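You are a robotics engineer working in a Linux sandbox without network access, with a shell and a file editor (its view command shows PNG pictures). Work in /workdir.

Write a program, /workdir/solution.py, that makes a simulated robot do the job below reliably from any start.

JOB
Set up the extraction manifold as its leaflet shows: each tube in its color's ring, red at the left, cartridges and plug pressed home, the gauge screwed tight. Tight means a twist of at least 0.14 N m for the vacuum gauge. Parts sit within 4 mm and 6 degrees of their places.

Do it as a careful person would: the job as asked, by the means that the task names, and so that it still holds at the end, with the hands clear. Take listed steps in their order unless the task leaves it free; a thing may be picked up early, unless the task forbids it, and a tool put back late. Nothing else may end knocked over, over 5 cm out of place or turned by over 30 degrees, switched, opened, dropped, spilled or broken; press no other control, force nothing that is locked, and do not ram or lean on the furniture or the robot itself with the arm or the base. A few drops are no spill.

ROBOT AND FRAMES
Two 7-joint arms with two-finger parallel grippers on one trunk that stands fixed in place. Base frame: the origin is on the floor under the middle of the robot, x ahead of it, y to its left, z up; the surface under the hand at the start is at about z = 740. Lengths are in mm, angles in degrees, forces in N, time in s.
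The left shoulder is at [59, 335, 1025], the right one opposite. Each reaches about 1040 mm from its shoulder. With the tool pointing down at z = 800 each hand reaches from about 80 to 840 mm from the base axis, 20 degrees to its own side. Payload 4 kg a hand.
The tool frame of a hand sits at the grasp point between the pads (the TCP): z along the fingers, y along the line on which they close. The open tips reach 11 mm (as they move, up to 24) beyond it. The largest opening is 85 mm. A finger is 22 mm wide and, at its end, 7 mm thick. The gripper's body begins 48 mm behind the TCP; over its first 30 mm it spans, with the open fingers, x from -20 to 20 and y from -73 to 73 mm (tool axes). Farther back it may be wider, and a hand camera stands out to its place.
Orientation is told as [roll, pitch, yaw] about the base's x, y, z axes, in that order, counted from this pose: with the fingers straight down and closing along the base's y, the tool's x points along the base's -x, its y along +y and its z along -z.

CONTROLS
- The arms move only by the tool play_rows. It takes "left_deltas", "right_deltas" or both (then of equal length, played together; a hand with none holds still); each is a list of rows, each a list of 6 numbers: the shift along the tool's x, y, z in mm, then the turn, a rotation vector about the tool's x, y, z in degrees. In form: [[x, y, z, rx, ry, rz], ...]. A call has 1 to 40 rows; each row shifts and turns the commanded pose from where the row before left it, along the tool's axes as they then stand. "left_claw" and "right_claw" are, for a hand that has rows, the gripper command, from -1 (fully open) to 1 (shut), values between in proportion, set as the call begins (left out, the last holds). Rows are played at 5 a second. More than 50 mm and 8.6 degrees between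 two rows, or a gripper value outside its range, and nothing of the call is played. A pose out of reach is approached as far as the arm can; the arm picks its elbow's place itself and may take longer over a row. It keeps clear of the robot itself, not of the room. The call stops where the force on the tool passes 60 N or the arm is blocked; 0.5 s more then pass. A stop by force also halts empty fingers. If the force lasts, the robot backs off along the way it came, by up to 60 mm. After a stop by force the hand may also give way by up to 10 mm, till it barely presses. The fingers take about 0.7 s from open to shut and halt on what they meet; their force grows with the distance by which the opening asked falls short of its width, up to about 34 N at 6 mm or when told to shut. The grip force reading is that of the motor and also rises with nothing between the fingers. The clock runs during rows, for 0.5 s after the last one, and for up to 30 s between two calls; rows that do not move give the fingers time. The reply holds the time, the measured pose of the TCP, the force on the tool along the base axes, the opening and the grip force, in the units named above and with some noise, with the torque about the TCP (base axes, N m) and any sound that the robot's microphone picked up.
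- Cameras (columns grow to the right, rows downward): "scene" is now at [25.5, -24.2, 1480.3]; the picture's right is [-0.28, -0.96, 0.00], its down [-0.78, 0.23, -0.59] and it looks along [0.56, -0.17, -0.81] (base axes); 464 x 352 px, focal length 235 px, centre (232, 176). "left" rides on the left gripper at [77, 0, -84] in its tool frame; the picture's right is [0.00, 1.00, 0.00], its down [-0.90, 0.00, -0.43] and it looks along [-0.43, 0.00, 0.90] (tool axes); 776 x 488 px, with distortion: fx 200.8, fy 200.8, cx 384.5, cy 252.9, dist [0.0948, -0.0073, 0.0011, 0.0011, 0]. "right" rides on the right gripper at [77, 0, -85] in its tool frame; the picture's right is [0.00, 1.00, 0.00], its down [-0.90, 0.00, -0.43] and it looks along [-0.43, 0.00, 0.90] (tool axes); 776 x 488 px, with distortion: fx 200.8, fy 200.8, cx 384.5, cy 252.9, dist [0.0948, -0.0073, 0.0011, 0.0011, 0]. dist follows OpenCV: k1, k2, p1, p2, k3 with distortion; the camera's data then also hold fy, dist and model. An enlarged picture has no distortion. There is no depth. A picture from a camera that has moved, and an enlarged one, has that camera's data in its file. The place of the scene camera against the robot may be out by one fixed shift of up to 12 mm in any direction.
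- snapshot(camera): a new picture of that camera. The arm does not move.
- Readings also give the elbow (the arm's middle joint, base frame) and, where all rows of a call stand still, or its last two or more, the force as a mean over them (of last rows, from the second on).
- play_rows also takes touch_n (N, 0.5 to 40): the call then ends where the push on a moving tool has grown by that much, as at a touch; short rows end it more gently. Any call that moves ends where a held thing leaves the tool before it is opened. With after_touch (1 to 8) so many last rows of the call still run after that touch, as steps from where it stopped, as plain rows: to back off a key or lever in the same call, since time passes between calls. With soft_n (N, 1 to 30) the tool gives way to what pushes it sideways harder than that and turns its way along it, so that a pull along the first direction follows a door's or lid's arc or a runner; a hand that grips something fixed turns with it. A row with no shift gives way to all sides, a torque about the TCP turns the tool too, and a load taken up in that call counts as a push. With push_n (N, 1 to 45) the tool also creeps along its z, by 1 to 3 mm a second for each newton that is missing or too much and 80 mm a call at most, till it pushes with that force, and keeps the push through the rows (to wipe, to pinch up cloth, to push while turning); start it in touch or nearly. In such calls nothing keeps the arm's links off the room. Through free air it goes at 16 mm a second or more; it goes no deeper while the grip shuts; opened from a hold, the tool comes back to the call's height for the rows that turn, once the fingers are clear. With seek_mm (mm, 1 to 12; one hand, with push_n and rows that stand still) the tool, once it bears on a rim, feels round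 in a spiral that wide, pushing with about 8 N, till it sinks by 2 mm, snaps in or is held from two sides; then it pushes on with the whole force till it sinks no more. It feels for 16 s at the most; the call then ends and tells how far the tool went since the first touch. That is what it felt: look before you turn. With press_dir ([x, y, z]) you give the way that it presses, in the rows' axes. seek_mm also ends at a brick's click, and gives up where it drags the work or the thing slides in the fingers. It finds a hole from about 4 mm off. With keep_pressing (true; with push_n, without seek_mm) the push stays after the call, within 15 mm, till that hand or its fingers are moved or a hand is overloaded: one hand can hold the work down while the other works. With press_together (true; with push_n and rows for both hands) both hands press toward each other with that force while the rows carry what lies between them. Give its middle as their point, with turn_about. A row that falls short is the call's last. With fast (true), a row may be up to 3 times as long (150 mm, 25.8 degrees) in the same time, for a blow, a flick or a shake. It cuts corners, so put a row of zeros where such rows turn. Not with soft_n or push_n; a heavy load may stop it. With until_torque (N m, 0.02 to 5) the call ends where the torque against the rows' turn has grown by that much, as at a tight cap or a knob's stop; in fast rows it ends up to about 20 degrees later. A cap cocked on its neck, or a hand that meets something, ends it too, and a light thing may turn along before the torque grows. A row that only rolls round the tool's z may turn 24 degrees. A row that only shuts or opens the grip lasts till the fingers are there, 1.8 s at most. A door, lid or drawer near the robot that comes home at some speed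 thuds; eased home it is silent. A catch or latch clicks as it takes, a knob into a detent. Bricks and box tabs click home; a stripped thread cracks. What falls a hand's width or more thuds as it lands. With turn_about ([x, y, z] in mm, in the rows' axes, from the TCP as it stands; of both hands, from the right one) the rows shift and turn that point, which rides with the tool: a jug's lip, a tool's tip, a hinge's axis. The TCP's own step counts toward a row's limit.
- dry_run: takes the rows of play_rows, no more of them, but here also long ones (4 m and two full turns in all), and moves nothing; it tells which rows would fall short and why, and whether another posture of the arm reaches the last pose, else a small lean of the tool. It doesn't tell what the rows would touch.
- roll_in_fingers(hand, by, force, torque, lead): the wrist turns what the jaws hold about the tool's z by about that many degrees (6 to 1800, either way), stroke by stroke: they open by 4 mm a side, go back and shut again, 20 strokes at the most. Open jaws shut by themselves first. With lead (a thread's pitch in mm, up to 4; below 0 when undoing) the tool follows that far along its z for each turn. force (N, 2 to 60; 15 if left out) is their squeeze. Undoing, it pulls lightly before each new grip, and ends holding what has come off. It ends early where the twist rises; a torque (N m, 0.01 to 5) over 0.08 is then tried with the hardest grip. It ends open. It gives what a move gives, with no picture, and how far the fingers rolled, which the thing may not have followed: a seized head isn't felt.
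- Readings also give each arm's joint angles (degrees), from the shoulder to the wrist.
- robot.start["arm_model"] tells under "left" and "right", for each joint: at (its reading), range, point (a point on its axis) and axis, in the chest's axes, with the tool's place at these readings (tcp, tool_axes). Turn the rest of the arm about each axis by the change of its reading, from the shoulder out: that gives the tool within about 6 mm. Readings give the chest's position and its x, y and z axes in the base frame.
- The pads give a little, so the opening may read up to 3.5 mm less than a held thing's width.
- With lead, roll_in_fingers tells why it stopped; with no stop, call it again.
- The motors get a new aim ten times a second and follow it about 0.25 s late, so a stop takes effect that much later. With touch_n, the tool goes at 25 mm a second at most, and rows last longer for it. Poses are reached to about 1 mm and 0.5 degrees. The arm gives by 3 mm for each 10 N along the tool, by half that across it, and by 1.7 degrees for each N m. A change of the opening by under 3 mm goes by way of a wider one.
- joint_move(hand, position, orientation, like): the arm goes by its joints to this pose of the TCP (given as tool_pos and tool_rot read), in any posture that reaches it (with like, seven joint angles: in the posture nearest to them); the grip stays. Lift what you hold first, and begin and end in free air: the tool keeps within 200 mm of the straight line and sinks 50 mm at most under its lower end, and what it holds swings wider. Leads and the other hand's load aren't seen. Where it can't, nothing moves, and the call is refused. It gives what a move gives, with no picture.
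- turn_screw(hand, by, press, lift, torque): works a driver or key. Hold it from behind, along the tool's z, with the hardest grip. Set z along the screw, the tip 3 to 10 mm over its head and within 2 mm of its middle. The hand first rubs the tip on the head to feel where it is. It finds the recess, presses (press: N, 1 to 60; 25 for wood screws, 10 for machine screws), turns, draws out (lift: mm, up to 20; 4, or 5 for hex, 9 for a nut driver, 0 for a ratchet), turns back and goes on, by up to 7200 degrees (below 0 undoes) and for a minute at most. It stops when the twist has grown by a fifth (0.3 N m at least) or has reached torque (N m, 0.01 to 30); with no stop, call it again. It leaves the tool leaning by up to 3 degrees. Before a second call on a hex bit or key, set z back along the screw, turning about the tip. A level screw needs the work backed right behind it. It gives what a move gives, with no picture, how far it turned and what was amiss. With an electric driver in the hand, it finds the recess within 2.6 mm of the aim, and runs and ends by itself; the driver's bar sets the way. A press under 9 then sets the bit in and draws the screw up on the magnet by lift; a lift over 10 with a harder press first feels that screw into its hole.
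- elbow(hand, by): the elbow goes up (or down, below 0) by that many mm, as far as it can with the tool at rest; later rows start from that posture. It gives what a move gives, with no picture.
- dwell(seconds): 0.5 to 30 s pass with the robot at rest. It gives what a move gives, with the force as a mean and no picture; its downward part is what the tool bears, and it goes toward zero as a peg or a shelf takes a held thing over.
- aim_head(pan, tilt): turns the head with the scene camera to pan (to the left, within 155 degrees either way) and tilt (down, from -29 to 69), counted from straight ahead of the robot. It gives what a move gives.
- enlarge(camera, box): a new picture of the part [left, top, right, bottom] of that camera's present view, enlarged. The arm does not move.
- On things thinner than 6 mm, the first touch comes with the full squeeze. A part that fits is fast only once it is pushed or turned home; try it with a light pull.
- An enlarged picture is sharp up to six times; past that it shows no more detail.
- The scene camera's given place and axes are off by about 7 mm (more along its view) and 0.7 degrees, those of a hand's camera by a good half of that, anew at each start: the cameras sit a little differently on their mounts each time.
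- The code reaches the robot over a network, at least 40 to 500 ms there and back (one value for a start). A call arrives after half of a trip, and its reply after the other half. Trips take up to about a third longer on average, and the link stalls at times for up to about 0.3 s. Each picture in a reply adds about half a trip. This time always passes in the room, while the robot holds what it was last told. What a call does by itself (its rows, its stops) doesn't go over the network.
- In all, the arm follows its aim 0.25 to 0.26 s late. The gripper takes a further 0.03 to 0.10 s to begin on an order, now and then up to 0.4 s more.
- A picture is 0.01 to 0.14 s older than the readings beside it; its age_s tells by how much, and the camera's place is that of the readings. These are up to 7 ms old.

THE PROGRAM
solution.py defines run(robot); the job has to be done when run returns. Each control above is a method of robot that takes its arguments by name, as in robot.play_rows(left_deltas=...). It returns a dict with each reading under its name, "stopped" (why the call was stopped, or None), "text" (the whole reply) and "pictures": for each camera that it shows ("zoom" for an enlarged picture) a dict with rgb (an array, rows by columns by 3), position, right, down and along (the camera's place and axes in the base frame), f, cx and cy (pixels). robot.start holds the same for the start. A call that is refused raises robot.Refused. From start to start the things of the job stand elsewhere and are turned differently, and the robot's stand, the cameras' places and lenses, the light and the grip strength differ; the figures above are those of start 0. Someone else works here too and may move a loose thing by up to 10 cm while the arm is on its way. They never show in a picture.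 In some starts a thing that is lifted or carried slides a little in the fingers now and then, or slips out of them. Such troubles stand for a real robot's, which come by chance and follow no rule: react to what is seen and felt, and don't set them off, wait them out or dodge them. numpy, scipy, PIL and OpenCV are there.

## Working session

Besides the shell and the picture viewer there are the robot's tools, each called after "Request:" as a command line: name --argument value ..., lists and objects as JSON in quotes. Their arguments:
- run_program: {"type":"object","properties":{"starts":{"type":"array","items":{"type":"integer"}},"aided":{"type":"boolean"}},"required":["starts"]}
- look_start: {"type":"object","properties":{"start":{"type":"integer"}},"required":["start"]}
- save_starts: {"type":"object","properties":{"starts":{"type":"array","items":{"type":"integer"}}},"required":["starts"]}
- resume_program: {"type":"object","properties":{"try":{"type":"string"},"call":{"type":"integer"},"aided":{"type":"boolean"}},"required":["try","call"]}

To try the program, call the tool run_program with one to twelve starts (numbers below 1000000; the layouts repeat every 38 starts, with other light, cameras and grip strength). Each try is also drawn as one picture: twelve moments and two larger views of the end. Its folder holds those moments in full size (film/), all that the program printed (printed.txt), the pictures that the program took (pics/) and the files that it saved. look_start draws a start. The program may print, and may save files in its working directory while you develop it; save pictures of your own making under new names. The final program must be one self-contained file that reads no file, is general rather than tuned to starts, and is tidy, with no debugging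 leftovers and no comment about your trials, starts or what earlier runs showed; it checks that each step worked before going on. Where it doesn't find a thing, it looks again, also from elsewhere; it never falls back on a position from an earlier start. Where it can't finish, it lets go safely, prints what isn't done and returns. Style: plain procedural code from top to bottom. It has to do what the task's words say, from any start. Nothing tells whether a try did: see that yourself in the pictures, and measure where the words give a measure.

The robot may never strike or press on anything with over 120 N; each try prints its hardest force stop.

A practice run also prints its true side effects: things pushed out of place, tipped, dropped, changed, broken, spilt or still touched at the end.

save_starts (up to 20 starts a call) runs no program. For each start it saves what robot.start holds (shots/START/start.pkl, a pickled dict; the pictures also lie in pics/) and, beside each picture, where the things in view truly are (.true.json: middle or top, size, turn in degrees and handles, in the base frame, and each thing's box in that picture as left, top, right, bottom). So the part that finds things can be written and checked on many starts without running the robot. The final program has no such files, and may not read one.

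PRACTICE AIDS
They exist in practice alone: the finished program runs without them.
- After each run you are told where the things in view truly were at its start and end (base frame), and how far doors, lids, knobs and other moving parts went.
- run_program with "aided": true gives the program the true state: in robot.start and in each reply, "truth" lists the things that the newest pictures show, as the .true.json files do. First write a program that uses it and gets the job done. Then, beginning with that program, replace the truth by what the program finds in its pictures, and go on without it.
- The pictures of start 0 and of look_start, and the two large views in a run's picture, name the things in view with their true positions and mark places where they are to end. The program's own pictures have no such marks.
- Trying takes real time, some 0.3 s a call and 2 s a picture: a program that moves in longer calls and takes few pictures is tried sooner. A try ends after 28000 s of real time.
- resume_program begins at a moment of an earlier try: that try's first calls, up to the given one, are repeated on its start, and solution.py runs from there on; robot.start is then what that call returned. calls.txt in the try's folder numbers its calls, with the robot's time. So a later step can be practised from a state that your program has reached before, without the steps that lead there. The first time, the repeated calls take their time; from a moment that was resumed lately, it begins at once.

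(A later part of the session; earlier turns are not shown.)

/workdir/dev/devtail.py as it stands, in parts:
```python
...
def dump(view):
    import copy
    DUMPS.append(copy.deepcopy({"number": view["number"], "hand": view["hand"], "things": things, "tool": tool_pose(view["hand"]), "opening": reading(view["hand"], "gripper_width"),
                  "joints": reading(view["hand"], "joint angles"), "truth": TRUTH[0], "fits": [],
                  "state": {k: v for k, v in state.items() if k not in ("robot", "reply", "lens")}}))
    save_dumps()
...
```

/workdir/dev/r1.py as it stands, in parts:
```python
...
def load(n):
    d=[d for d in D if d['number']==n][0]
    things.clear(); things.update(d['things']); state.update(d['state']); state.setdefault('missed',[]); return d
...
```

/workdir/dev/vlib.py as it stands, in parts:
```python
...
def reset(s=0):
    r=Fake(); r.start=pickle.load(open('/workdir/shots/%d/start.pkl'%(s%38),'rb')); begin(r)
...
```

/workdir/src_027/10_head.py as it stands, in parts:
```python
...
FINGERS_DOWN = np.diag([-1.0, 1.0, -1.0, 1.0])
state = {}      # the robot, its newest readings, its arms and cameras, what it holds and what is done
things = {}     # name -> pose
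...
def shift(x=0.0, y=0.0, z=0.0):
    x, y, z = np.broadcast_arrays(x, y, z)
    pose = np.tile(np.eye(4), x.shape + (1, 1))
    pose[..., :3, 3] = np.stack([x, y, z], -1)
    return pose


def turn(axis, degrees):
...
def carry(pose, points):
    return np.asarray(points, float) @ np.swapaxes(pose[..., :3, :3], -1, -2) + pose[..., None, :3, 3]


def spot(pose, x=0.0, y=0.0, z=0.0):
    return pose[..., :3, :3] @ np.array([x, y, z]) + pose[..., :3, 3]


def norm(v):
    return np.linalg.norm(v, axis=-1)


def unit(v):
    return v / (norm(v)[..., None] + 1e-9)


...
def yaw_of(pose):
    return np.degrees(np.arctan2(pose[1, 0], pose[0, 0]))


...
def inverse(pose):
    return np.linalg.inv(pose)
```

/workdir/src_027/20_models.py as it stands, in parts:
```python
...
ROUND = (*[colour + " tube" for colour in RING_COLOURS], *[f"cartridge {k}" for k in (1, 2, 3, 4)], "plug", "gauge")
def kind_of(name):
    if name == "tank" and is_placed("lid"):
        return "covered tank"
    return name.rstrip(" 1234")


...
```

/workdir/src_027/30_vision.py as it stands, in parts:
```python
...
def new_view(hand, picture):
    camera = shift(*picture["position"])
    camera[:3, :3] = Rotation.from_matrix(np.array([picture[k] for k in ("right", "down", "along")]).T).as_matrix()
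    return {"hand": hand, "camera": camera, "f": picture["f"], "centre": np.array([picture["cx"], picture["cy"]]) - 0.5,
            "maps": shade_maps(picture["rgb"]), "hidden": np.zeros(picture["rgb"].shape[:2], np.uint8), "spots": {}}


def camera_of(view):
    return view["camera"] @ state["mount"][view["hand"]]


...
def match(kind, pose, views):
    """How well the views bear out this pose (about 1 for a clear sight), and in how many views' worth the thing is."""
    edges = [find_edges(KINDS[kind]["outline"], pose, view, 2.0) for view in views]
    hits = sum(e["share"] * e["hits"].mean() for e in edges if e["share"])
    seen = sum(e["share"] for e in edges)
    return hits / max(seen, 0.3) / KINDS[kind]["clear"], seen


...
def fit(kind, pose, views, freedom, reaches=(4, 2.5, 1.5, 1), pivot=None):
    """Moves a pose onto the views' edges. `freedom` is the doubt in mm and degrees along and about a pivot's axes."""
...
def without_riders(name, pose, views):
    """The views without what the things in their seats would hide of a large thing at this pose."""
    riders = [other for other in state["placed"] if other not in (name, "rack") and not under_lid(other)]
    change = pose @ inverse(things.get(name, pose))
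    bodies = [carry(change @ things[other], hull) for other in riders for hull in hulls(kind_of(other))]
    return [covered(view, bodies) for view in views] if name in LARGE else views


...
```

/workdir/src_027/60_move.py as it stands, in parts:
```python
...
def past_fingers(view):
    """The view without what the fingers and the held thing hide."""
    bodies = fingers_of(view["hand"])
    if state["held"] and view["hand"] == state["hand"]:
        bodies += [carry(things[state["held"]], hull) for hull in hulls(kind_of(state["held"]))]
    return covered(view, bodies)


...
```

```bash
cd /workdir; cat dev/vlib.py | head -60; python - <<'EOF'
import pickle
D=pickle.load(open('/workdir/runs/027_start57/dumps.pkl','rb'))
t=D[30]['truth']; print(type(t)); print(t[:3] if isinstance(t,list) else {k:v[:2] for k,v in t.items()})
EOF
```

```text
import sys,glob,json,pickle,time
sys.path.insert(0,'/workdir')
from dev.truth import truth
from PIL import Image
for f in sorted(glob.glob('/workdir/src/*.py')): exec(compile(open(f).read(),f,'exec'))
np.set_printoptions(suppress=True,precision=2,linewidth=200)
VERBOSE=[False]
def log(*a):
    if VERBOSE[0]: print(*a)
def note_fit(*a): pass
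def loadview(f,hand):
    d=json.load(open(f[:-4]+'.json')); d['rgb']=np.array(Image.open(f).convert('RGB')); v=new_view(hand,d); v['rgb']=d['rgb']; v['file']=f; v['number']=0; return v
def survey_views(s): return [loadview(f,'right' if i<4 else 'left') for i,f in enumerate(sorted(glob.glob('/workdir/data/s%d/*.png'%s)))]
class Fake: pass
def reset(s=0):
    r=Fake(); r.start=pickle.load(open('/workdir/shots/%d/start.pkl'%(s%38),'rb')); begin(r)
def overlay(view,items,scale=1,dots=True):
    im=cv2.resize(view['rgb'],None,fx=scale,fy=scale,interpolation=cv2.INTER_CUBIC)
    for kind,pose in items if dots else []:
        e=find_edges(KINDS[kind]['outline'],pose,view,2.0); _,p,_,_,_,sh=trace(KINDS[kind]['outline'],pose,view)
        for u,w in zip(p[sh],e['hits']):
            good=w>.4
            cv2.circle(im,tuple(np.round(((u+.5)*scale-.5)*16).astype(int)),22,(0,255,0) if good else (255,0,255),-1,cv2.LINE_AA,4)
    return im
def patch(view,items,centre,rad,size=260,dots=True):
    px,d,_=project(view,np.array(centre,float)); r=rad*view['f']/d; k=size/(2*r)
    M=np.array([[k,0,size/2-k*px[0]],[0,k,size/2-k*px[1]]]); im=cv2.warpAffine(view['rgb'],M,(size,size),flags=cv2.INTER_CUBIC)
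    for kind,pose in items if dots else []:
        e=find_edges(KINDS[kind]['outline'],pose,view,2.0); _,p,_,_,_,sh=trace(KINDS[kind]['outline'],pose,view)
        for u,w in zip(p[sh],e['hits']):
            good=w>.4
            cv2.circle(im,tuple(np.round((M@np.r_[u,1])*16).astype(int)),20,(0,255,0) if good else (255,0,255),-1,cv2.LINE_AA,4)
    return im
STARTS=[3,6,8,12,15,17,22,26,27,30]
<class 'list'>
[{'name': 'glass manifold tank', 'centre': [453.0, -250.0, 788.0], 'size': [262.0, 86.0, 97.0], 'yaw': -145.0, 'tilt': 0, 'foot_top_z': [740.0, 837.0]}, {'name': 'tube rack', 'centre': [476.0, -234.0, 794.0], 'size': [183.0, 57.0, 80.0], 'yaw': -145.0, 'tilt': 0, 'foot_top_z': [754.0, 834.0]}, {'name': 'manifold lid', 'centre': [537.0, -326.0, 900.0], 'size': [200.0, 74.0, 54.0], 'yaw': -145.0, 'tilt': 0, 'foot_top_z': [872.0, 927.0]}]
```

```bash
cd /workdir; export OMP_NUM_THREADS=1 OPENBLAS_NUM_THREADS=1; cat > dev/mkbase.py <<'EOF'
# collect views of bases (lid/tank/rack) taken while something is held -> data/base/*.pkl (with truth)
import sys,glob,pickle,os,numpy as np
exec(open('/workdir/dev/vlib.py').read())
os.makedirs('/workdir/data/base',exist_ok=True)
OFF={'lid':(0,0,27),'tank':(27,0,48),'rack':(0,0,40)}; ZS={'lid':817,'tank':740,'rack':754}
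for run in sys.argv[1:]:
  for r in sorted(glob.glob('/workdir/runs/%s_*'%run)):
    D=pickle.load(open(r+'/dumps.pkl','rb')); fs=sorted(glob.glob(r+'/pics/*zoom*.png')); out=[]
    for k,d in enumerate(D):
        t=d['truth']
        if t is None or not d['state']['held']: continue
        for nm,p in d['fits']:
            if nm not in OFF or nm==d['state']['held']: continue
            x=[x for x in t if {'lid':'manifold lid','tank':'tank','rack':'tube rack'}[nm] in x['name']]
            if not x or x[0]['tilt']>0: continue
            x=x[0]; yaw=x['yaw']+180*(abs((x['yaw']-yaw_of(p)+180)%360-180)>90)
            T=shift(*x['centre'])@turn('z',yaw)@shift(*-np.array(OFF[nm])); T[2,3]=ZS[nm]
            if norm(spot(T)-spot(d['things'][nm]))>8: continue
            pic=json.load(open(fs[k][:-4]+'.json')); pic['png']=open(fs[k],'rb').read()
            d['state'].setdefault('fixed',set())
            out.append(dict(run=r[-11:],name=nm,true=T,fit=p,pic=pic,own=d['hand']==d['state']['hand'],**{k:d[k] for k in('number','hand','things','state','tool','opening')}))
    pickle.dump(out,open('/workdir/data/base/%s.pkl'%r[-11:],'wb'))
EOF
python dev/mkbase.py 023 027; du -sh data/base; cat > dev/blib.py <<'EOF'
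import sys,glob,pickle,io,numpy as np
exec(open('/workdir/dev/vlib.py').read())
reset(0)
def items(name=None,step=1):
    for f in sorted(glob.glob('/workdir/data/base/*.pkl'))[::step]:
        for it in pickle.load(open(f,'rb')):
            if name in (None,it['name']): yield it
def setup(it):
    things.clear(); things.update(it['things']); state.update(it['state']); h=it['hand']
    if isinstance(state['placed'],list):
        state['placed']={n:np.eye(4) for n in state['placed']}
        if 'lid' in state['placed']: state['fixed']={'rack',*ROUND[:4]}
    state['reply']=dict(state['reply']); state['reply'][h+'_tool_pos']=spot(it['tool']); state['reply'][h+'_tool_rot']=Rotation.from_matrix((it['tool']@FINGERS_DOWN)[:3,:3]).as_euler('xyz',degrees=True); state['reply'][h+'_gripper_width']=it['opening']
    pic=dict(it['pic']); pic['rgb']=np.array(Image.open(io.BytesIO(pic['png'])).convert('RGB')); v=new_view(h,pic); v['rgb']=pic['rgb']; v['number']=it['number']
    return without_riders(it['name'],things[it['name']],[past_fingers(v)])[0]
EOF
cat > /tmp/b1.py <<'EOF'
exec(open('/workdir/dev/blib.py').read())
R={}
for it in items():
    v=setup(it); k=kind_of(it['name']); T=it['true']
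    p=fit(k,T,[v],np.array([4,4,.01,.01,.01,4])); s,seen=match(k,p,[v])
    if s<0.62 or seen<0.3: continue
    top=spot(T,z={'lid':45,'rack':46,'tank':60}[it['name']]); ray=top-spot(camera_of(v)); h=unit(ray*(1,1,0)); el=np.degrees(np.arctan2(-ray[2],norm(ray[:2])))
    e=spot(p)-spot(T); R.setdefault(k,[]).append((it['own'],el,e@h,np.cross(h,e)[2],e[0],e[1],it['hand']=='left',norm(ray)))
for k,v in R.items():
    v=np.array(v,float); print(k,len(v))
    for own in (0,1):
        for lo,hi in((0,35),(35,50),(50,65),(65,91)):
            w=v[(v[:,0]==own)&(v[:,1]>=lo)&(v[:,1]<hi)]
            if len(w)>2: print('  own',own,'el',lo,hi,len(w),'along %.1f+-%.1f across %.1f+-%.1f  x %.1f y %.1f left %.1f dist %.0f'%(w[:,2].mean(),w[:,2].std(),w[:,3].mean(),w[:,3].std(),w[:,4].mean(),w[:,5].mean(),w[:,6].mean(),w[:,7].mean()))
EOF
python /tmp/b1.py
```

```text
253M	data/base
tank 89
  own 0 el 0 35 28 along 2.1+-1.2 across -0.2+-0.6  x -0.7 y -2.0 left 0.9 dist 389
  own 0 el 35 50 12 along 1.7+-0.7 across 0.2+-0.5  x -0.6 y -1.5 left 1.0 dist 400
  own 1 el 50 65 37 along 0.1+-0.5 across -0.1+-0.5  x -0.0 y -0.2 left 0.1 dist 253
  own 1 el 65 91 12 along 0.3+-0.4 across -0.5+-0.3  x 0.2 y -0.3 left 0.0 dist 261
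rack 190
  own 0 el 0 35 36 along 2.0+-1.2 across -0.0+-0.6  x -0.4 y -1.9 left 0.9 dist 417
  own 0 el 35 50 41 along 1.5+-1.1 across 0.1+-0.5  x -0.6 y -1.5 left 0.9 dist 408
  own 0 el 50 65 20 along 1.2+-0.7 across 0.2+-0.5  x -0.3 y -1.1 left 1.0 dist 402
  own 1 el 50 65 37 along -0.2+-0.6 across 0.0+-0.4  x -0.1 y -0.1 left 0.0 dist 259
  own 1 el 65 91 56 along -0.1+-0.5 across -0.1+-0.5  x -0.0 y -0.1 left 0.1 dist 236
lid 153
  own 0 el 0 35 41 along 1.1+-1.5 across 0.0+-0.7  x -0.7 y -1.3 left 0.7 dist 361
  own 0 el 35 50 43 along 0.7+-1.7 across 0.2+-0.7  x -0.6 y -1.2 left 0.7 dist 302
  own 0 el 50 65 11 along -0.1+-0.9 across 0.1+-0.6  x 0.3 y -0.6 left 0.8 dist 325
  own 1 el 35 50 21 along -0.6+-1.0 across -0.2+-0.6  x -0.1 y -0.6 left 0.2 dist 247
  own 1 el 50 65 24 along -0.4+-0.8 across 0.1+-0.6  x 0.0 y -0.3 left 0.1 dist 233
  own 1 el 65 91 13 along 0.0+-0.7 across -0.2+-0.4  x 0.3 y -0.3 left 0.2 dist 235
covered tank 86
  own 0 el 0 35 16 along 0.2+-2.0 across 0.4+-0.9  x -0.3 y -1.6 left 0.6 dist 456
  own 0 el 35 50 16 along -0.1+-1.1 across 0.1+-0.7  x 0.1 y -0.5 left 0.9 dist 383
  own 0 el 50 65 9 along -0.3+-1.2 across -0.1+-1.0  x -0.5 y -0.8 left 0.6 dist 378
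  own 1 el 0 35 36 along 0.1+-0.7 across -0.2+-0.8  x 0.2 y -0.3 left 0.2 dist 285
  own 1 el 35 50 6 along -0.2+-0.9 across -0.3+-0.7  x 0.0 y 0.0 left 0.2 dist 276<sys>:0: UserWarning: Gimbal lock detected. Setting third angle to zero since it is not possible to uniquely determine all angles.
```

```bash
cd /workdir; export OMP_NUM_THREADS=1 OPENBLAS_NUM_THREADS=1; cat > /tmp/b2.py <<'EOF'
exec(open('/workdir/dev/blib.py').read())
rows=[]
for it in items():
    v=setup(it); k=kind_of(it['name']); T=it['true']
    p=fit(k,T,[v],np.array([4,4,.01,.01,.01,4])); s,seen=match(k,p,[v])
    if s<0.62 or seen<0.3: continue
    z={'lid':45,'rack':46,'tank':60}[it['name']]
    C=camera_of(v); a=carry(inverse(C),[spot(T,z=z)])[0]; b=carry(inverse(C),[spot(p,z=z)])[0]
    d=(b/b[2]-a/a[2])[:2]*a[2]   # apparent displacement in camera axes, mm
    ray=spot(T,z=z)-spot(C); el=np.degrees(np.arctan2(-ray[2],norm(ray[:2])))
    rows.append(dict(run=it['run'],own=it['own'],hand=it['hand'],k=k,d=d,a=a,el=el,up=C[2,:3],e=spot(p)-spot(T),C=C))
pickle.dump(rows,open('/tmp/rows.pkl','wb'))
EOF
python /tmp/b2.py 2>/dev/null; cat > /tmp/b3.py <<'EOF'
import pickle,numpy as np
np.set_printoptions(precision=1,suppress=True,linewidth=200)
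R=pickle.load(open('/tmp/rows.pkl','rb'))
for hand in('left','right'):
  for own in(0,1):
    w=[r for r in R if r['hand']==hand and r['own']==own]
    print(hand,own,len(w),'cam d',np.mean([r['d'] for r in w],0),np.std([r['d'] for r in w],0),'world e',np.mean([r['e'] for r in w],0),'a',np.mean([r['a'] for r in w],0),'up in cam',np.mean([r['up'] for r in w],0))
for run in sorted({r['run'] for r in R}):
    s=run
    for hand,own in(('left',0),('right',0),('right',1)):
        w=[r for r in R if r['hand']==hand and r['own']==own and r['run']==run]
        if w: s+=' | %s%d n%d %s sd %s'%(hand[0],own,len(w),np.mean([r['d'] for r in w],0),np.std([r['d'] for r in w],0))
    print(s)
EOF
python /tmp/b3.py
```

```text
left 0 226 cam d [ 0.5 -0.1] [0.9 0.9] world e [-0.6 -1.5  0. ] a [-25.6 -93.5 358.5] up in cam [ 0.5  0.2 -0.5]
left 1 30 cam d [-0.1  0.3] [0.5 0.7] world e [-0.2 -0.3  0. ] a [ 62.6 -50.8 219.2] up in cam [ 0.   0.7 -0.7]
right 0 48 cam d [ 0.1 -0.1] [0.8 0.8] world e [ 0.1 -0.9  0. ] a [ 11.6 -80.5 329.2] up in cam [-0.1  0.6 -0.3]
right 1 214 cam d [-0.1 -0.2] [0.6 0.6] world e [ 0.1 -0.2  0. ] a [ -9.1 -64.3 223. ] up in cam [ 0.   0.6 -0.7]
023_start38 | l0 n10 [ 0.5 -0.6] sd [0.3 0.4] | r0 n2 [ 0.7 -0.3] sd [0.2 0.3] | r1 n10 [ 0.3 -0.5] sd [0.7 0.5]
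023_start39 | l0 n10 [0.  0.2] sd [0.8 0.8] | r0 n2 [-0.2 -0.6] sd [0.2 0.2] | r1 n10 [-0.1 -0.2] sd [0.4 0.3]
023_start40 | l0 n10 [0.6 0. ] sd [0.8 1.1] | r0 n1 [-0.1 -0.8] sd [0. 0.] | r1 n10 [ 0.5 -0.4] sd [0.3 0.5]
023_start42 | l0 n6 [ 0.8 -0.5] sd [1.  0.7] | r0 n7 [-0.   0.3] sd [0.4 0.8] | r1 n5 [-0.6 -0.5] sd [0.4 0.3]
023_start43 | l0 n9 [ 0.1 -0.1] sd [0.3 0.4] | r0 n3 [0.1 0.4] sd [0.3 0.2] | r1 n9 [-0.5 -0.1] sd [0.8 0.4]
023_start44 | l0 n9 [0.6 0.3] sd [0.5 0.7] | r0 n4 [ 0.  -0.5] sd [0.7 0.4] | r1 n8 [-0.5  0.2] sd [0.5 0.4]
023_start46 | l0 n9 [ 0.9 -0.5] sd [0.8 0.9] | r0 n1 [-0.8 -0.6] sd [0. 0.] | r1 n8 [-0.2 -0.1] sd [0.6 0.6]
023_start47 | l0 n10 [-0.  -1.1] sd [0.7 1.1] | r1 n7 [0.  0.3] sd [0.8 0.4]
023_start49 | l0 n10 [ 1.1 -0.1] sd [0.8 0.6] | r0 n1 [ 0.9 -0.9] sd [0. 0.] | r1 n9 [-0.2 -0.3] sd [0.4 0.4]
023_start50 | l0 n5 [0.8 0.1] sd [0.4 1. ] | r0 n5 [-0.1 -0.1] sd [0.5 0.4] | r1 n5 [ 0.4 -0.3] sd [0.4 0.7]
023_start52 | l0 n7 [ 0.5 -0. ] sd [0.6 0.6] | r0 n2 [0.1 0.4] sd [0.1 0.8] | r1 n9 [-0.2  0.2] sd [0.4 0.4]
023_start53 | l0 n11 [ 1.3 -0.3] sd [0.7 0.9] | r0 n2 [0.1 0.8] sd [1.9 0.2] | r1 n9 [-0.5 -0.4] sd [0.7 1. ]
027_start45 | l0 n12 [0.5 0.4] sd [0.9 1. ] | r1 n11 [-0.  -0.1] sd [0.4 0.4]
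027_start48 | l0 n10 [ 0.9 -0.8] sd [0.9 0.7] | r0 n1 [0.3 0. ] sd [0. 0.] | r1 n11 [ 0.2 -0.9] sd [0.7 0.9]
027_start51 | l0 n7 [0.1 0.3] sd [0.8 0.6] | r0 n5 [ 0.8 -0.3] sd [0.8 0.5] | r1 n7 [ 0.2 -0.2] sd [0.3 0.3]
027_start54 | l0 n8 [-0.2  1.2] sd [1.8 1.1] | r0 n3 [0.5 1.4] sd [1.1 0.6] | r1 n8 [-0.3  0.4] sd [0.3 0.5]
027_start55 | l0 n8 [0.9 0.2] sd [0.5 0.8] | r0 n3 [ 0.6 -0.1] sd [0.5 0.4] | r1 n8 [-0.2 -0. ] sd [0.4 0.2]
027_start56 | l0 n10 [ 0.7 -0.7] sd [0.3 0.8] | r0 n3 [-0.1 -0.5] sd [1.  0.4] | r1 n9 [-0.1 -0.5] sd [0.4 0.3]
027_start57 | l0 n9 [ 0.  -0.5] sd [0.8 1.1] | r0 n1 [-1.5 -2.3] sd [0. 0.] | r1 n9 [ 0.2 -0. ] sd [0.4 1. ]
027_start58 | l0 n13 [0.9 0.1] sd [0.7 0.9] | r1 n11 [-0.2 -0.1] sd [0.3 0.5]
027_start59 | l0 n11 [0.7 0.4] sd [1.  1.1] | r0 n1 [-0.8  0.1] sd [0. 0.] | r1 n11 [-0.3  0. ] sd [0.5 0.4]
027_start60 | l0 n12 [ 0.5 -0.1] sd [0.5 0.4] | r1 n11 [ 0.3 -0.4] sd [0.4 0.3]
027_start61 | l0 n8 [ 0.1 -0.4] sd [1.2 0.5] | r0 n1 [ 1.1 -0.3] sd [0. 0.] | r1 n10 [0.1 0.2] sd [0.9 0.4]
027_start62 | l0 n12 [0.4 0. ] sd [0.7 0.6] | r1 n9 [-0.1 -0.1] sd [0.6 0.3]
```

```bash
cd /workdir; wc -l src/*.py
```

```text
  101 src/10_head.py
  265 src/20_models.py
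  453 src/30_vision.py
   81 src/40_arm.py
  303 src/50_plan.py
  193 src/60_move.py
  440 src/70_job.py
 1836 total
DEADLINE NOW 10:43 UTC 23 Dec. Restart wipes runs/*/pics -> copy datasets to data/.
Commanded pose persists between calls (track it; stiction +-0.8 mm). Vertical tool reach: ~700 mm horizontal from shoulder (57,+-334) -> tilted grips needed. joint_move may be Refused.
Exp (dev/xlib.py, x1, x2; start 7): rack by post (tip 22 below post top) works, 1.1 N, seats at z=14. tube bottom seats z=18. lid origin seats z=77 (1.9 N), port top 131.
cartridge: flange grip works, first contact 2 mm in port, 'heard: snap' at ~10 N, seated bottom z=120.5; flange slides at ~17 N with 20 N grip.
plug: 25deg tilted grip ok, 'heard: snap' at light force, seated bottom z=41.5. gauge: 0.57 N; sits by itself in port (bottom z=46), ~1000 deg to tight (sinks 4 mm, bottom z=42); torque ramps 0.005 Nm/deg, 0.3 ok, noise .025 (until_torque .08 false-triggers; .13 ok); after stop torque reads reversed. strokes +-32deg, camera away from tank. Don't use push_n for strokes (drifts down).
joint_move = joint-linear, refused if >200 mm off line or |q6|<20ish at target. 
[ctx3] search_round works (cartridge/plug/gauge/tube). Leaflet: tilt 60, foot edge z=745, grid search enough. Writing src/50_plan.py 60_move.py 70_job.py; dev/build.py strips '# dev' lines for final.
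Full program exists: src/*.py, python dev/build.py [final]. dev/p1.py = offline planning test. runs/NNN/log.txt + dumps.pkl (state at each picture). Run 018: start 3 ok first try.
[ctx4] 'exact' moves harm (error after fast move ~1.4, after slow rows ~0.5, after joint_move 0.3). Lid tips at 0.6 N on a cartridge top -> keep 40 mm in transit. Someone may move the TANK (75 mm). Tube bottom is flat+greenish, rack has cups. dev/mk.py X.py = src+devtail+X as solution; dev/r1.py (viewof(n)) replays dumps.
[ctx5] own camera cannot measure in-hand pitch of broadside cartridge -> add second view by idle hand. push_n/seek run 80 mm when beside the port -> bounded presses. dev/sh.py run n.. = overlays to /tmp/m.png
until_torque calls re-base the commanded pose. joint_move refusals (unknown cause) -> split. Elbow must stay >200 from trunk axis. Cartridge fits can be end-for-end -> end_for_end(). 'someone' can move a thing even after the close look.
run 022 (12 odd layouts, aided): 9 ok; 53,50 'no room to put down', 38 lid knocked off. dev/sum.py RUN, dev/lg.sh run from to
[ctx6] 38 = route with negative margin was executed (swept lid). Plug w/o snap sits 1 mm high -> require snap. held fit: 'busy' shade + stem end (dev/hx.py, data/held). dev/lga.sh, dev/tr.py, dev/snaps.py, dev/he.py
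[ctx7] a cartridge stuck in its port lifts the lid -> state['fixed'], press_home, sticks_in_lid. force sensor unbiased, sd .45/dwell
```

```bash
cd /workdir; cat src/10_head.py src/20_models.py
```

```text
"""Sets up the solid phase extraction manifold as its leaflet shows.

Order of work: the rack into the tank (red ring away from the valve block), the four tubes, the lid,
the four cartridges, the vent plug in the rear port, the vacuum gauge in the front port.
Things are found by fitting outline models to the hand cameras' pictures. Grips and paths are
chosen against a model of the arms and the bench. Lengths are in mm, poses are 4 x 4 matrices.
"""
import functools
import itertools
import time  # dev

import cv2
import numpy as np
from scipy.ndimage import map_coordinates
from scipy.spatial.transform import Rotation

TABLE = 740.0
HANDS = ("left", "right")
UP = np.array([0.0, 0.0, 1.0])
FINGERS_DOWN = np.diag([-1.0, 1.0, -1.0, 1.0])

state = {}      # the robot, its newest readings, its arms and cameras, what it holds and what is done
things = {}     # name -> pose


class Setback(Exception):
    """A step did not work out; it may be tried again."""


# ---------------------------------------------------------------- poses

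def shift(x=0.0, y=0.0, z=0.0):
    x, y, z = np.broadcast_arrays(x, y, z)
    pose = np.tile(np.eye(4), x.shape + (1, 1))
    pose[..., :3, 3] = np.stack([x, y, z], -1)
    return pose


def turn(axis, degrees):
    angle = np.radians(np.asarray(degrees, float))
    i, j = {"x": (1, 2), "y": (2, 0), "z": (0, 1)}[axis]
    pose = np.tile(np.eye(4), angle.shape + (1, 1))
    pose[..., i, i] = pose[..., j, j] = np.cos(angle)
    pose[..., j, i] = np.sin(angle)
    pose[..., i, j] = -np.sin(angle)
    return pose


def nudge(step):
    """The pose of a shift (mm) and a rotation vector (degrees)."""
    pose = shift(*step[:3])
    pose[:3, :3] = cv2.Rodrigues(np.radians(np.array(step[3:6], float)))[0]
    return pose


def step_between(a, b):
    change = inverse(a) @ b
    return np.r_[change[:3, 3], Rotation.from_matrix(change[:3, :3]).as_rotvec(degrees=True)]


def carry(pose, points):
    return np.asarray(points, float) @ np.swapaxes(pose[..., :3, :3], -1, -2) + pose[..., None, :3, 3]


def spot(pose, x=0.0, y=0.0, z=0.0):
    return pose[..., :3, :3] @ np.array([x, y, z]) + pose[..., :3, 3]


def norm(v):
    return np.linalg.norm(v, axis=-1)


def unit(v):
    return v / (norm(v)[..., None] + 1e-9)


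def dot(a, b):
    return (a * b).sum(-1)


def yaw_of(pose):
    return np.degrees(np.arctan2(pose[1, 0], pose[0, 0]))


def tilt_of(pose):
    return np.degrees(np.arccos(np.clip(pose[..., 2, 2], -1, 1)))


def along(origin, axis):
    """A pose with this origin and z axis whose y axis is level."""
    heading = np.degrees(np.arctan2(axis[..., 1], axis[..., 0]))
    tilt = np.degrees(np.arccos(np.clip(axis[..., 2], -1, 1)))
    return shift(*np.moveaxis(origin, -1, 0)) @ turn("z", heading) @ turn("y", tilt)


def grid(*axes):
    return np.array(list(itertools.product(*axes)), float).T


def inverse(pose):
    return np.linalg.inv(pose)


# ---------------------------------------------------------------- the things

HUES = {"red": (190, 50, 45), "yellow": (200, 160, 50), "green": (50, 130, 70), "blue": (50, 80, 160),
        "teal": (40, 100, 125), "purple": (110, 70, 150)}
SHADES = [*HUES, "light", "dark", "glass", "busy"]
RING_COLOURS = ("red", "yellow", "green", "blue")
ROW = (-57.0, -19.0, 19.0, 57.0)        # rings of the rack and ports of the lid, along their length
PLUG_PORT, GAUGE_PORT = (134.0, 26.0), (134.0, -26.0)
WIDE_SOCKETS = [(x, y) for x in (-24.2, 21.8) for y in (-92.4, -48.4, -4.4, 39.6)]
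SMALL_SOCKETS = [(-24.2, 89.5), (24.8, 89.5)]


def samples(shade, x, y, z, radius, angle, spun=1, upright=0, out=(1, 0), face=(0, 0), back=(0, 0), limit=0.1):
    """Points of an outline at which a shade falls off towards `out`, one row each.

    A point lies at `radius` and `angle` from (x, y, z); a spun one counts its angle from the viewer's side.
    Directions are (radial, axial). A point shows when `face` looks at the viewer and `back` does not.
    """
    limit = limit if any(face) else -1
    columns = (x, y, z, radius, np.radians(angle), spun, upright, *out, *face, *back, limit, SHADES.index(shade))
    return np.stack(np.broadcast_arrays(*columns), -1).reshape(-1, len(columns)).astype(float)


def circle(shade, radius, z, at=(0, 0), count=16, face=(0, 1), **sides):
    return samples(shade, *at, z, radius, (np.arange(count) + 0.5) * 360 / count, face=face, **sides)


def flanks(shade, radius, low, high, at=(0, 0), count=4, **sides):
    heights = low + (high - low) * (np.arange(count) + 0.5) / count
    return samples(shade, *at, heights, radius, np.array([[-90], [90]]), upright=1, **sides)


def corner(shade, radius, z, end, at=(0, 0), count=16):
    """The edge of a cylinder's upper (1) or lower (-1) end, where it stands against the background."""
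    return np.vstack([circle(shade, radius, z, at, count, out=(1, end), face=face, back=back, limit=0)
                      for face, back in (((0, end), (1, 0)), ((1, 0), (0, end)))])


def band(shade, radius, low, high, count):
    rims = [circle(shade, radius, z, count=20, out=(0, end), face=(1, 0)) for z, end in ((low, -1), (high, 1))]
    return np.vstack([flanks(shade, radius, low, high, count=count), *rims])


def frame(shade, x0, x1, half, z, sides="ends long", step=14, **facing):
    """The edges of a level rectangle."""
    rows = []
    facing = {"face": (0, 1), "spun": 0} | facing
    if "long" in sides:
        xs = np.arange(x0 + 5, x1 - 4, step)
        rows += [samples(shade, xs, sign * half, z, 0, 90 * sign, **facing) for sign in (-1, 1)]
    ys = np.linspace(5 - half, half - 5, int(2 * half / step) + 2)
    rows += [samples(shade, x, ys, z, 0, angle, **facing)
             for x, angle, side in ((x0, 180, "first"), (x1, 0, "last")) if side in sides or "ends" in sides]
    return np.vstack(rows)


def block(x0, x1, half, low, high, y=0.0):
    """A solid: its middle (x, y), its bottom and top, its half lengths and the radius that rounds it."""
    return [(x0 + x1) / 2, y, low, high, (x1 - x0) / 2, half, 0]


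def drum(radius, low, high, at=(0, 0)):
    return [*at, low, high, 0, 0, radius]


def tank_kind(*rim):
    return {
        "outline": np.vstack([
            *rim, frame("dark", 112, 154, 40, 35.4, "long last", 9, back=(1, 0)),
            frame("teal", -103.5, 157.7, 42.7, 4.7, face=(1, 0), out=(1, -1), limit=0),
            *[circle("yellow", 9.5, 48.5, port, back=(1, 0)) for port in (PLUG_PORT, GAUGE_PORT)],
            *[circle("yellow", 3.6, 46.8, port, out=(-1, 0)) for port in (PLUG_PORT, GAUGE_PORT)]]),
        "marks": [("yellow", 6, (*port, 48)) for port in (PLUG_PORT, GAUGE_PORT)], "clear": 0.8,
        "solids": np.array([
            block(-104, 158, 43, 0, 12), block(100, 154, 40, 0, 40), block(154, 176, 5, 21, 33),
            block(-100, 100, 2.5, 0, 97, 34.5), block(-100, 100, 2.5, 0, 97, -34.5), block(-100, -95, 37, 0, 97),
            block(95, 100, 37, 0, 97), drum(9, 40, 49, PLUG_PORT), drum(9, 40, 49, GAUGE_PORT)])}


def tube_kind(colour, x):
    return {
        "outline": np.vstack([band(colour, 7.9, 52.6, 69.6, 6), flanks("dark", 8, 8, 48, count=3),
                              corner("dark", 8, 75.5, 1, count=8)]),
        "in hand": [flanks("glass", 7.5, 0, 36, count=5), corner("glass", 7.5, 2.5, -1, count=32)],
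        "marks": [(colour, 6, 61, 6, 6)], "clear": 0.62, "solids": np.array([drum(8, 0, 75)]), "length": 75,
        "holds": [(45, 75, 8)], "base": "rack", "seats": [(x, 0, 4)], "mouth": 41, "slack": 3, "rise": 115}


def barrel(shade, radius, tip):
    return np.vstack([flanks(shade, radius, 13, 70, count=12), flanks(shade, tip, 1, 8),
                      corner(shade, tip - 0.6, 1.9 - tip, -1, count=6)])


def stem_end(shade, z):
    return samples(shade, 0, 0, z, 3.2, np.arange(-75, 76, 25), out=(1, -1), face=(0, -1), limit=-0.8)


# outline, marks: what a thing looks like, and the patches by which it is first noticed
# in hand:        more of its outline, for when it is held up against any background
# clear:          the share of the outline that a clear picture bears out
# length, holds:  round parts only; their origin is the lower end, and they may be held at (bottom, top, radius)
# base, seats:    the thing it goes into, and where
# mouth, slack:   how far above its seat it enters, and how far above it a stop still counts as home
# rise:           from what height above its seat it is clear of its neighbours
KINDS = {
    "leaflet": {"solids": np.array([block(-120, 310, 480, -300, 2, -270)])},
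    "tank": tank_kind(frame("dark", -99, 99, 36, 96.2), frame("dark", -95.1, 95.1, 32.1, 96.2, out=(-1, 0))),
    "covered tank": tank_kind(),
    "holder": {
        "outline": np.vstack([*[circle("light", 14.1, 30.7, at, 12) for at in WIDE_SOCKETS],
                              *[circle("light", 10, 18.6, at, 12) for at in SMALL_SOCKETS],
                              frame("dark", -45, 45, 113.2, 1.6)]),
        "marks": [("dark", 5, (*at, 30)) for at in WIDE_SOCKETS] + [("dark", 5, (*at, 18)) for at in SMALL_SOCKETS],
        "clear": 0.67,
        "solids": np.array([block(-44, 44, 112, 0, 5), *[drum(14, 5, 32, at) for at in WIDE_SOCKETS],
                            *[drum(10, 5, 20, at) for at in SMALL_SOCKETS]])},
    "rack": {
        "outline": np.vstack([circle(colour, radius, 45.9, (x, 0), out=(out, 0))
                              for colour, x in zip(RING_COLOURS, ROW) for radius, out in ((15.3, 1), (11, -1))]),
        "marks": [(colour, 11, (x, 0, 46)) for colour, x in zip(RING_COLOURS, ROW)], "clear": 0.9,
        "solids": np.array([block(-92, 92, 29, 0, 4), block(-81, 81, 22, 0, 46),
                            block(-86, -80, 12, 0, 80), block(80, 86, 12, 0, 80)]),
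        "base": "tank", "seats": [(0, 0, 14)], "mouth": 83, "slack": 5, "rise": 115},
    "lid": {
        "outline": np.vstack([
            *[part for x in ROW for part in (corner("teal", 7, 52.2, 1, (x, 0)), corner("teal", 6.5, 42.7, -1, (x, 0)),
                                             flanks("teal", 6.5, 43, 52, (x, 0), 1))],
            frame("light", -99.8, 99.8, 36.8, 26.8, back=(1, 0)),
            frame("light", -99.8, 99.8, 36.8, 20.5, face=(1, 0), out=(1, -1), limit=0)]),
        "marks": [("teal", 5, (x, 0, 49)) for x in ROW[:2]], "clear": 0.83,
        "solids": np.array([block(-95, 95, 32, 0, 20), block(-100, 100, 37, 20, 27.5), block(-82, 82, 13, 27.5, 42),
                            *[drum(10, 42, 55, (x, 0)) for x in ROW]]),
        "base": "tank", "seats": [(0, 0, 77)], "mouth": 20, "slack": 6, "rise": 55},
    **{f"{colour} tube": tube_kind(colour, x) for colour, x in zip(RING_COLOURS, ROW)},
    "cartridge": {
        "outline": np.vstack([
            band("purple", 7.5, 49.4, 54.4, 3), flanks("light", 7.2, 14, 70, count=8), corner("light", 11, 74.7, 1),
            circle("light", 11, 74.7, limit=0.5), circle("light", 6.4, 74.7, count=12, out=(-1, 0), limit=0.5),
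            flanks("light", 1.9, 1, 9, count=3), corner("light", 1.2, 0, -1, count=6)]),
        "in hand": [barrel("busy", 8.5, 2.7), barrel("glass", 7.4, 1.9), corner("busy", 11.6, 74, 1),
                    circle("busy", 11.7, 74.7, limit=0.3)],
        "marks": [("purple", 4, 52, 6.5, 8)], "clear": 0.55,
        "solids": np.array([drum(2, 0, 10), drum(7.8, 10, 72.5), drum(11, 72.5, 75)]), "length": 75,
        "holds": [(14, 72.5, 7.8), (72.5, 75, 11)],
        "base": "lid", "seats": [(x, 0, 43.5) for x in ROW], "mouth": 10.5, "slack": 1.5, "rise": 110},
    "plug": {
        "outline": np.vstack([flanks("red", 7.4, 11, 26), corner("red", 7.5, 27.9, 1), corner("red", 7, 8.9, -1),
                              flanks("red", 3.8, 2, 7, count=3, face=(0, -1), limit=-0.6)]),
        "in hand": [stem_end("red", 1)],
        "marks": [("red", 6, 18, 0, 6)], "clear": 0.72,
        "solids": np.array([drum(4, 0, 9), drum(8, 9, 29)]), "length": 29, "holds": [(9, 28, 8)],
        "base": "tank", "seats": [(*PLUG_PORT, 41.5)], "mouth": 7.5, "slack": 1.5, "rise": 60},
    "gauge": {
        "outline": np.vstack([
            circle("light", 18.3, 35.3, count=24, limit=0.2), flanks("dark", 20.2, 20, 34),
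            corner("dark", 20.3, 35.3, 1, count=24), corner("dark", 19.6, 17.8, -1, count=24),
            flanks("yellow", 3.7, 1, 8, count=3, face=(0, -1), limit=-0.4),
            flanks("yellow", 7, 10, 16, count=3, face=(0, -1), limit=-0.3)]),
        "in hand": [stem_end("yellow", 0)],
        "marks": [("light", 11, 36, 0, 14), ("dark", 12, 27, 0, 8), ("yellow", 5, 9, 0, 7)], "clear": 0.72,
        "solids": np.array([drum(4, 0, 9), drum(8, 9, 18), drum(20, 18, 36)]), "length": 36,
        "holds": [(18, 36, 20)],
        "base": "tank", "seats": [(*GAUGE_PORT, 46.5)], "mouth": 4, "slack": 1.8, "rise": 60},
}
KINDS |= {f"held {name}": kind | {"outline": np.vstack([kind["outline"], *kind.get("in hand", [])])}
          for name, kind in KINDS.items() if "base" in kind}
SPINS = turn("z", np.arange(0, 360, 15))
LARGE = ("tank", "holder", "rack", "lid")
SNAPPING = ("cartridge", "plug")
ROUND = (*[colour + " tube" for colour in RING_COLOURS], *[f"cartridge {k}" for k in (1, 2, 3, 4)], "plug", "gauge")


def kind_of(name):
    if name == "tank" and is_placed("lid"):
        return "covered tank"
    return name.rstrip(" 1234")


def is_placed(name):
    return name in state["placed"]


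def is_done(name):
    return name in state["fixed" if kind_of(name) in SNAPPING else "placed"]


def under_lid(name):
    return name in state["fixed"] and (name == "rack" or "tube" in name)


def middle(kind, pose):
    """The middle of the well-seen end of a round part, or the origin of a large thing."""
    return spot(pose, z=KINDS[kind].get("length", 0) * 0.68)


def lowest_point(kind, poses):
    """The height of a round part's lowest point."""
    solids, rise = KINDS[kind]["solids"], poses[..., 2, 2, None]
    ends = np.minimum(solids[:, 2] * rise, solids[:, 3] * rise) - solids[:, 6] * np.sqrt(1 - np.minimum(rise ** 2, 1))
    return poses[..., 2, 3] + ends.min(-1)


def hulls(kind):
    """For each solid of a thing, points whose hull it is."""
    ring = np.c_[np.cos(np.arange(8) * np.pi / 4), np.sin(np.arange(8) * np.pi / 4)]
    return [np.array([(*((x, y) + np.sign(way.round(3)) * (half_x, half_y) + way * radius), z)
                      for way in ring for z in (low, high)])
            for x, y, low, high, half_x, half_y, radius in KINDS[kind]["solids"]]


def spine(kind):
    """Balls (x, y, z, radius) along the axis of a round part."""
    return np.array([(0, 0, z, radius) for *_, low, high, _, _, radius in KINDS[kind]["solids"]
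                     for z in np.arange(low + 1, high, 4)])


def gap_to(solids, points):
    """How far points are from the nearest of some solids."""
    flat = np.maximum(np.abs(points[..., None, :2] - solids[:, :2]) - solids[:, 4:6], 0)
    side = np.hypot(flat[..., 0], flat[..., 1]) - solids[:, 6]
    rise = np.maximum(solids[:, 2] - points[..., None, 2], points[..., None, 2] - solids[:, 3])
    return (np.hypot(np.maximum(side, 0), np.maximum(rise, 0)) + np.minimum(np.maximum(side, rise), 0)).min(-1)


def clearance(poses, balls, without=(), most=25.0):
    """For each pose, the least gap between balls (x, y, z, radius) that ride on it and the known things."""
    points = carry(poses, balls[..., :3])
    radii = np.broadcast_to(balls[..., 3], points.shape[:-1])
    gaps = np.full(radii.shape, most)
    for name, pose in things.items():
        if name not in without and name != state["held"]:
            corners = np.vstack(hulls(kind_of(name)))
            local = carry(inverse(pose), points)
            near = np.maximum(corners.min(0) - local, local - corners.max(0)).max(-1) < radii + most
            gaps[near] = np.minimum(gaps[near], gap_to(KINDS[kind_of(name)]["solids"], local[near]) - radii[near])
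    return gaps.min(-1)


def spun(kind, poses):
    """The poses, each followed by those that the thing's symmetry makes the same."""
    turns = {"rack": SPINS[:1], "lid": SPINS[::12]}.get(kind, SPINS)
    return (np.reshape(poses, (-1, 1, 4, 4)) @ turns).reshape(-1, 4, 4)


def free_seats(name):
    """The seats that other things have left for this one, with all its spins."""
    kind = kind_of(name)
    seats = things[KINDS[kind]["base"]] @ shift(*np.transpose(KINDS[kind]["seats"]))
    taken = [spot(things[other]) for other in state["placed"] if other != name and kind_of(other) == kind]
    return spun(kind, [seat for seat in seats if all(norm(spot(seat) - at) > 15 for at in taken)])


def seat_under(name, pose):
    """The seat in which a thing sits if it has this pose, or None."""
    kind, base = kind_of(name), KINDS[kind_of(name)].get("base")
    aside, above, lean = (12, 16, 16) if kind == "cartridge" else (5.5, 3.2, 9)
    if base in things and (base == "tank" or is_placed(base)):
        for seat in free_seats(name):
            x, y, z = middle(kind, pose) - middle(kind, seat)
            straight = tilt_of(pose) < lean if name in ROUND else norm(step_between(seat, pose)[3:]) < 4
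            if np.hypot(x, y) < aside and -max(above, 8) < z < above and straight:
                return seat
    return None
```

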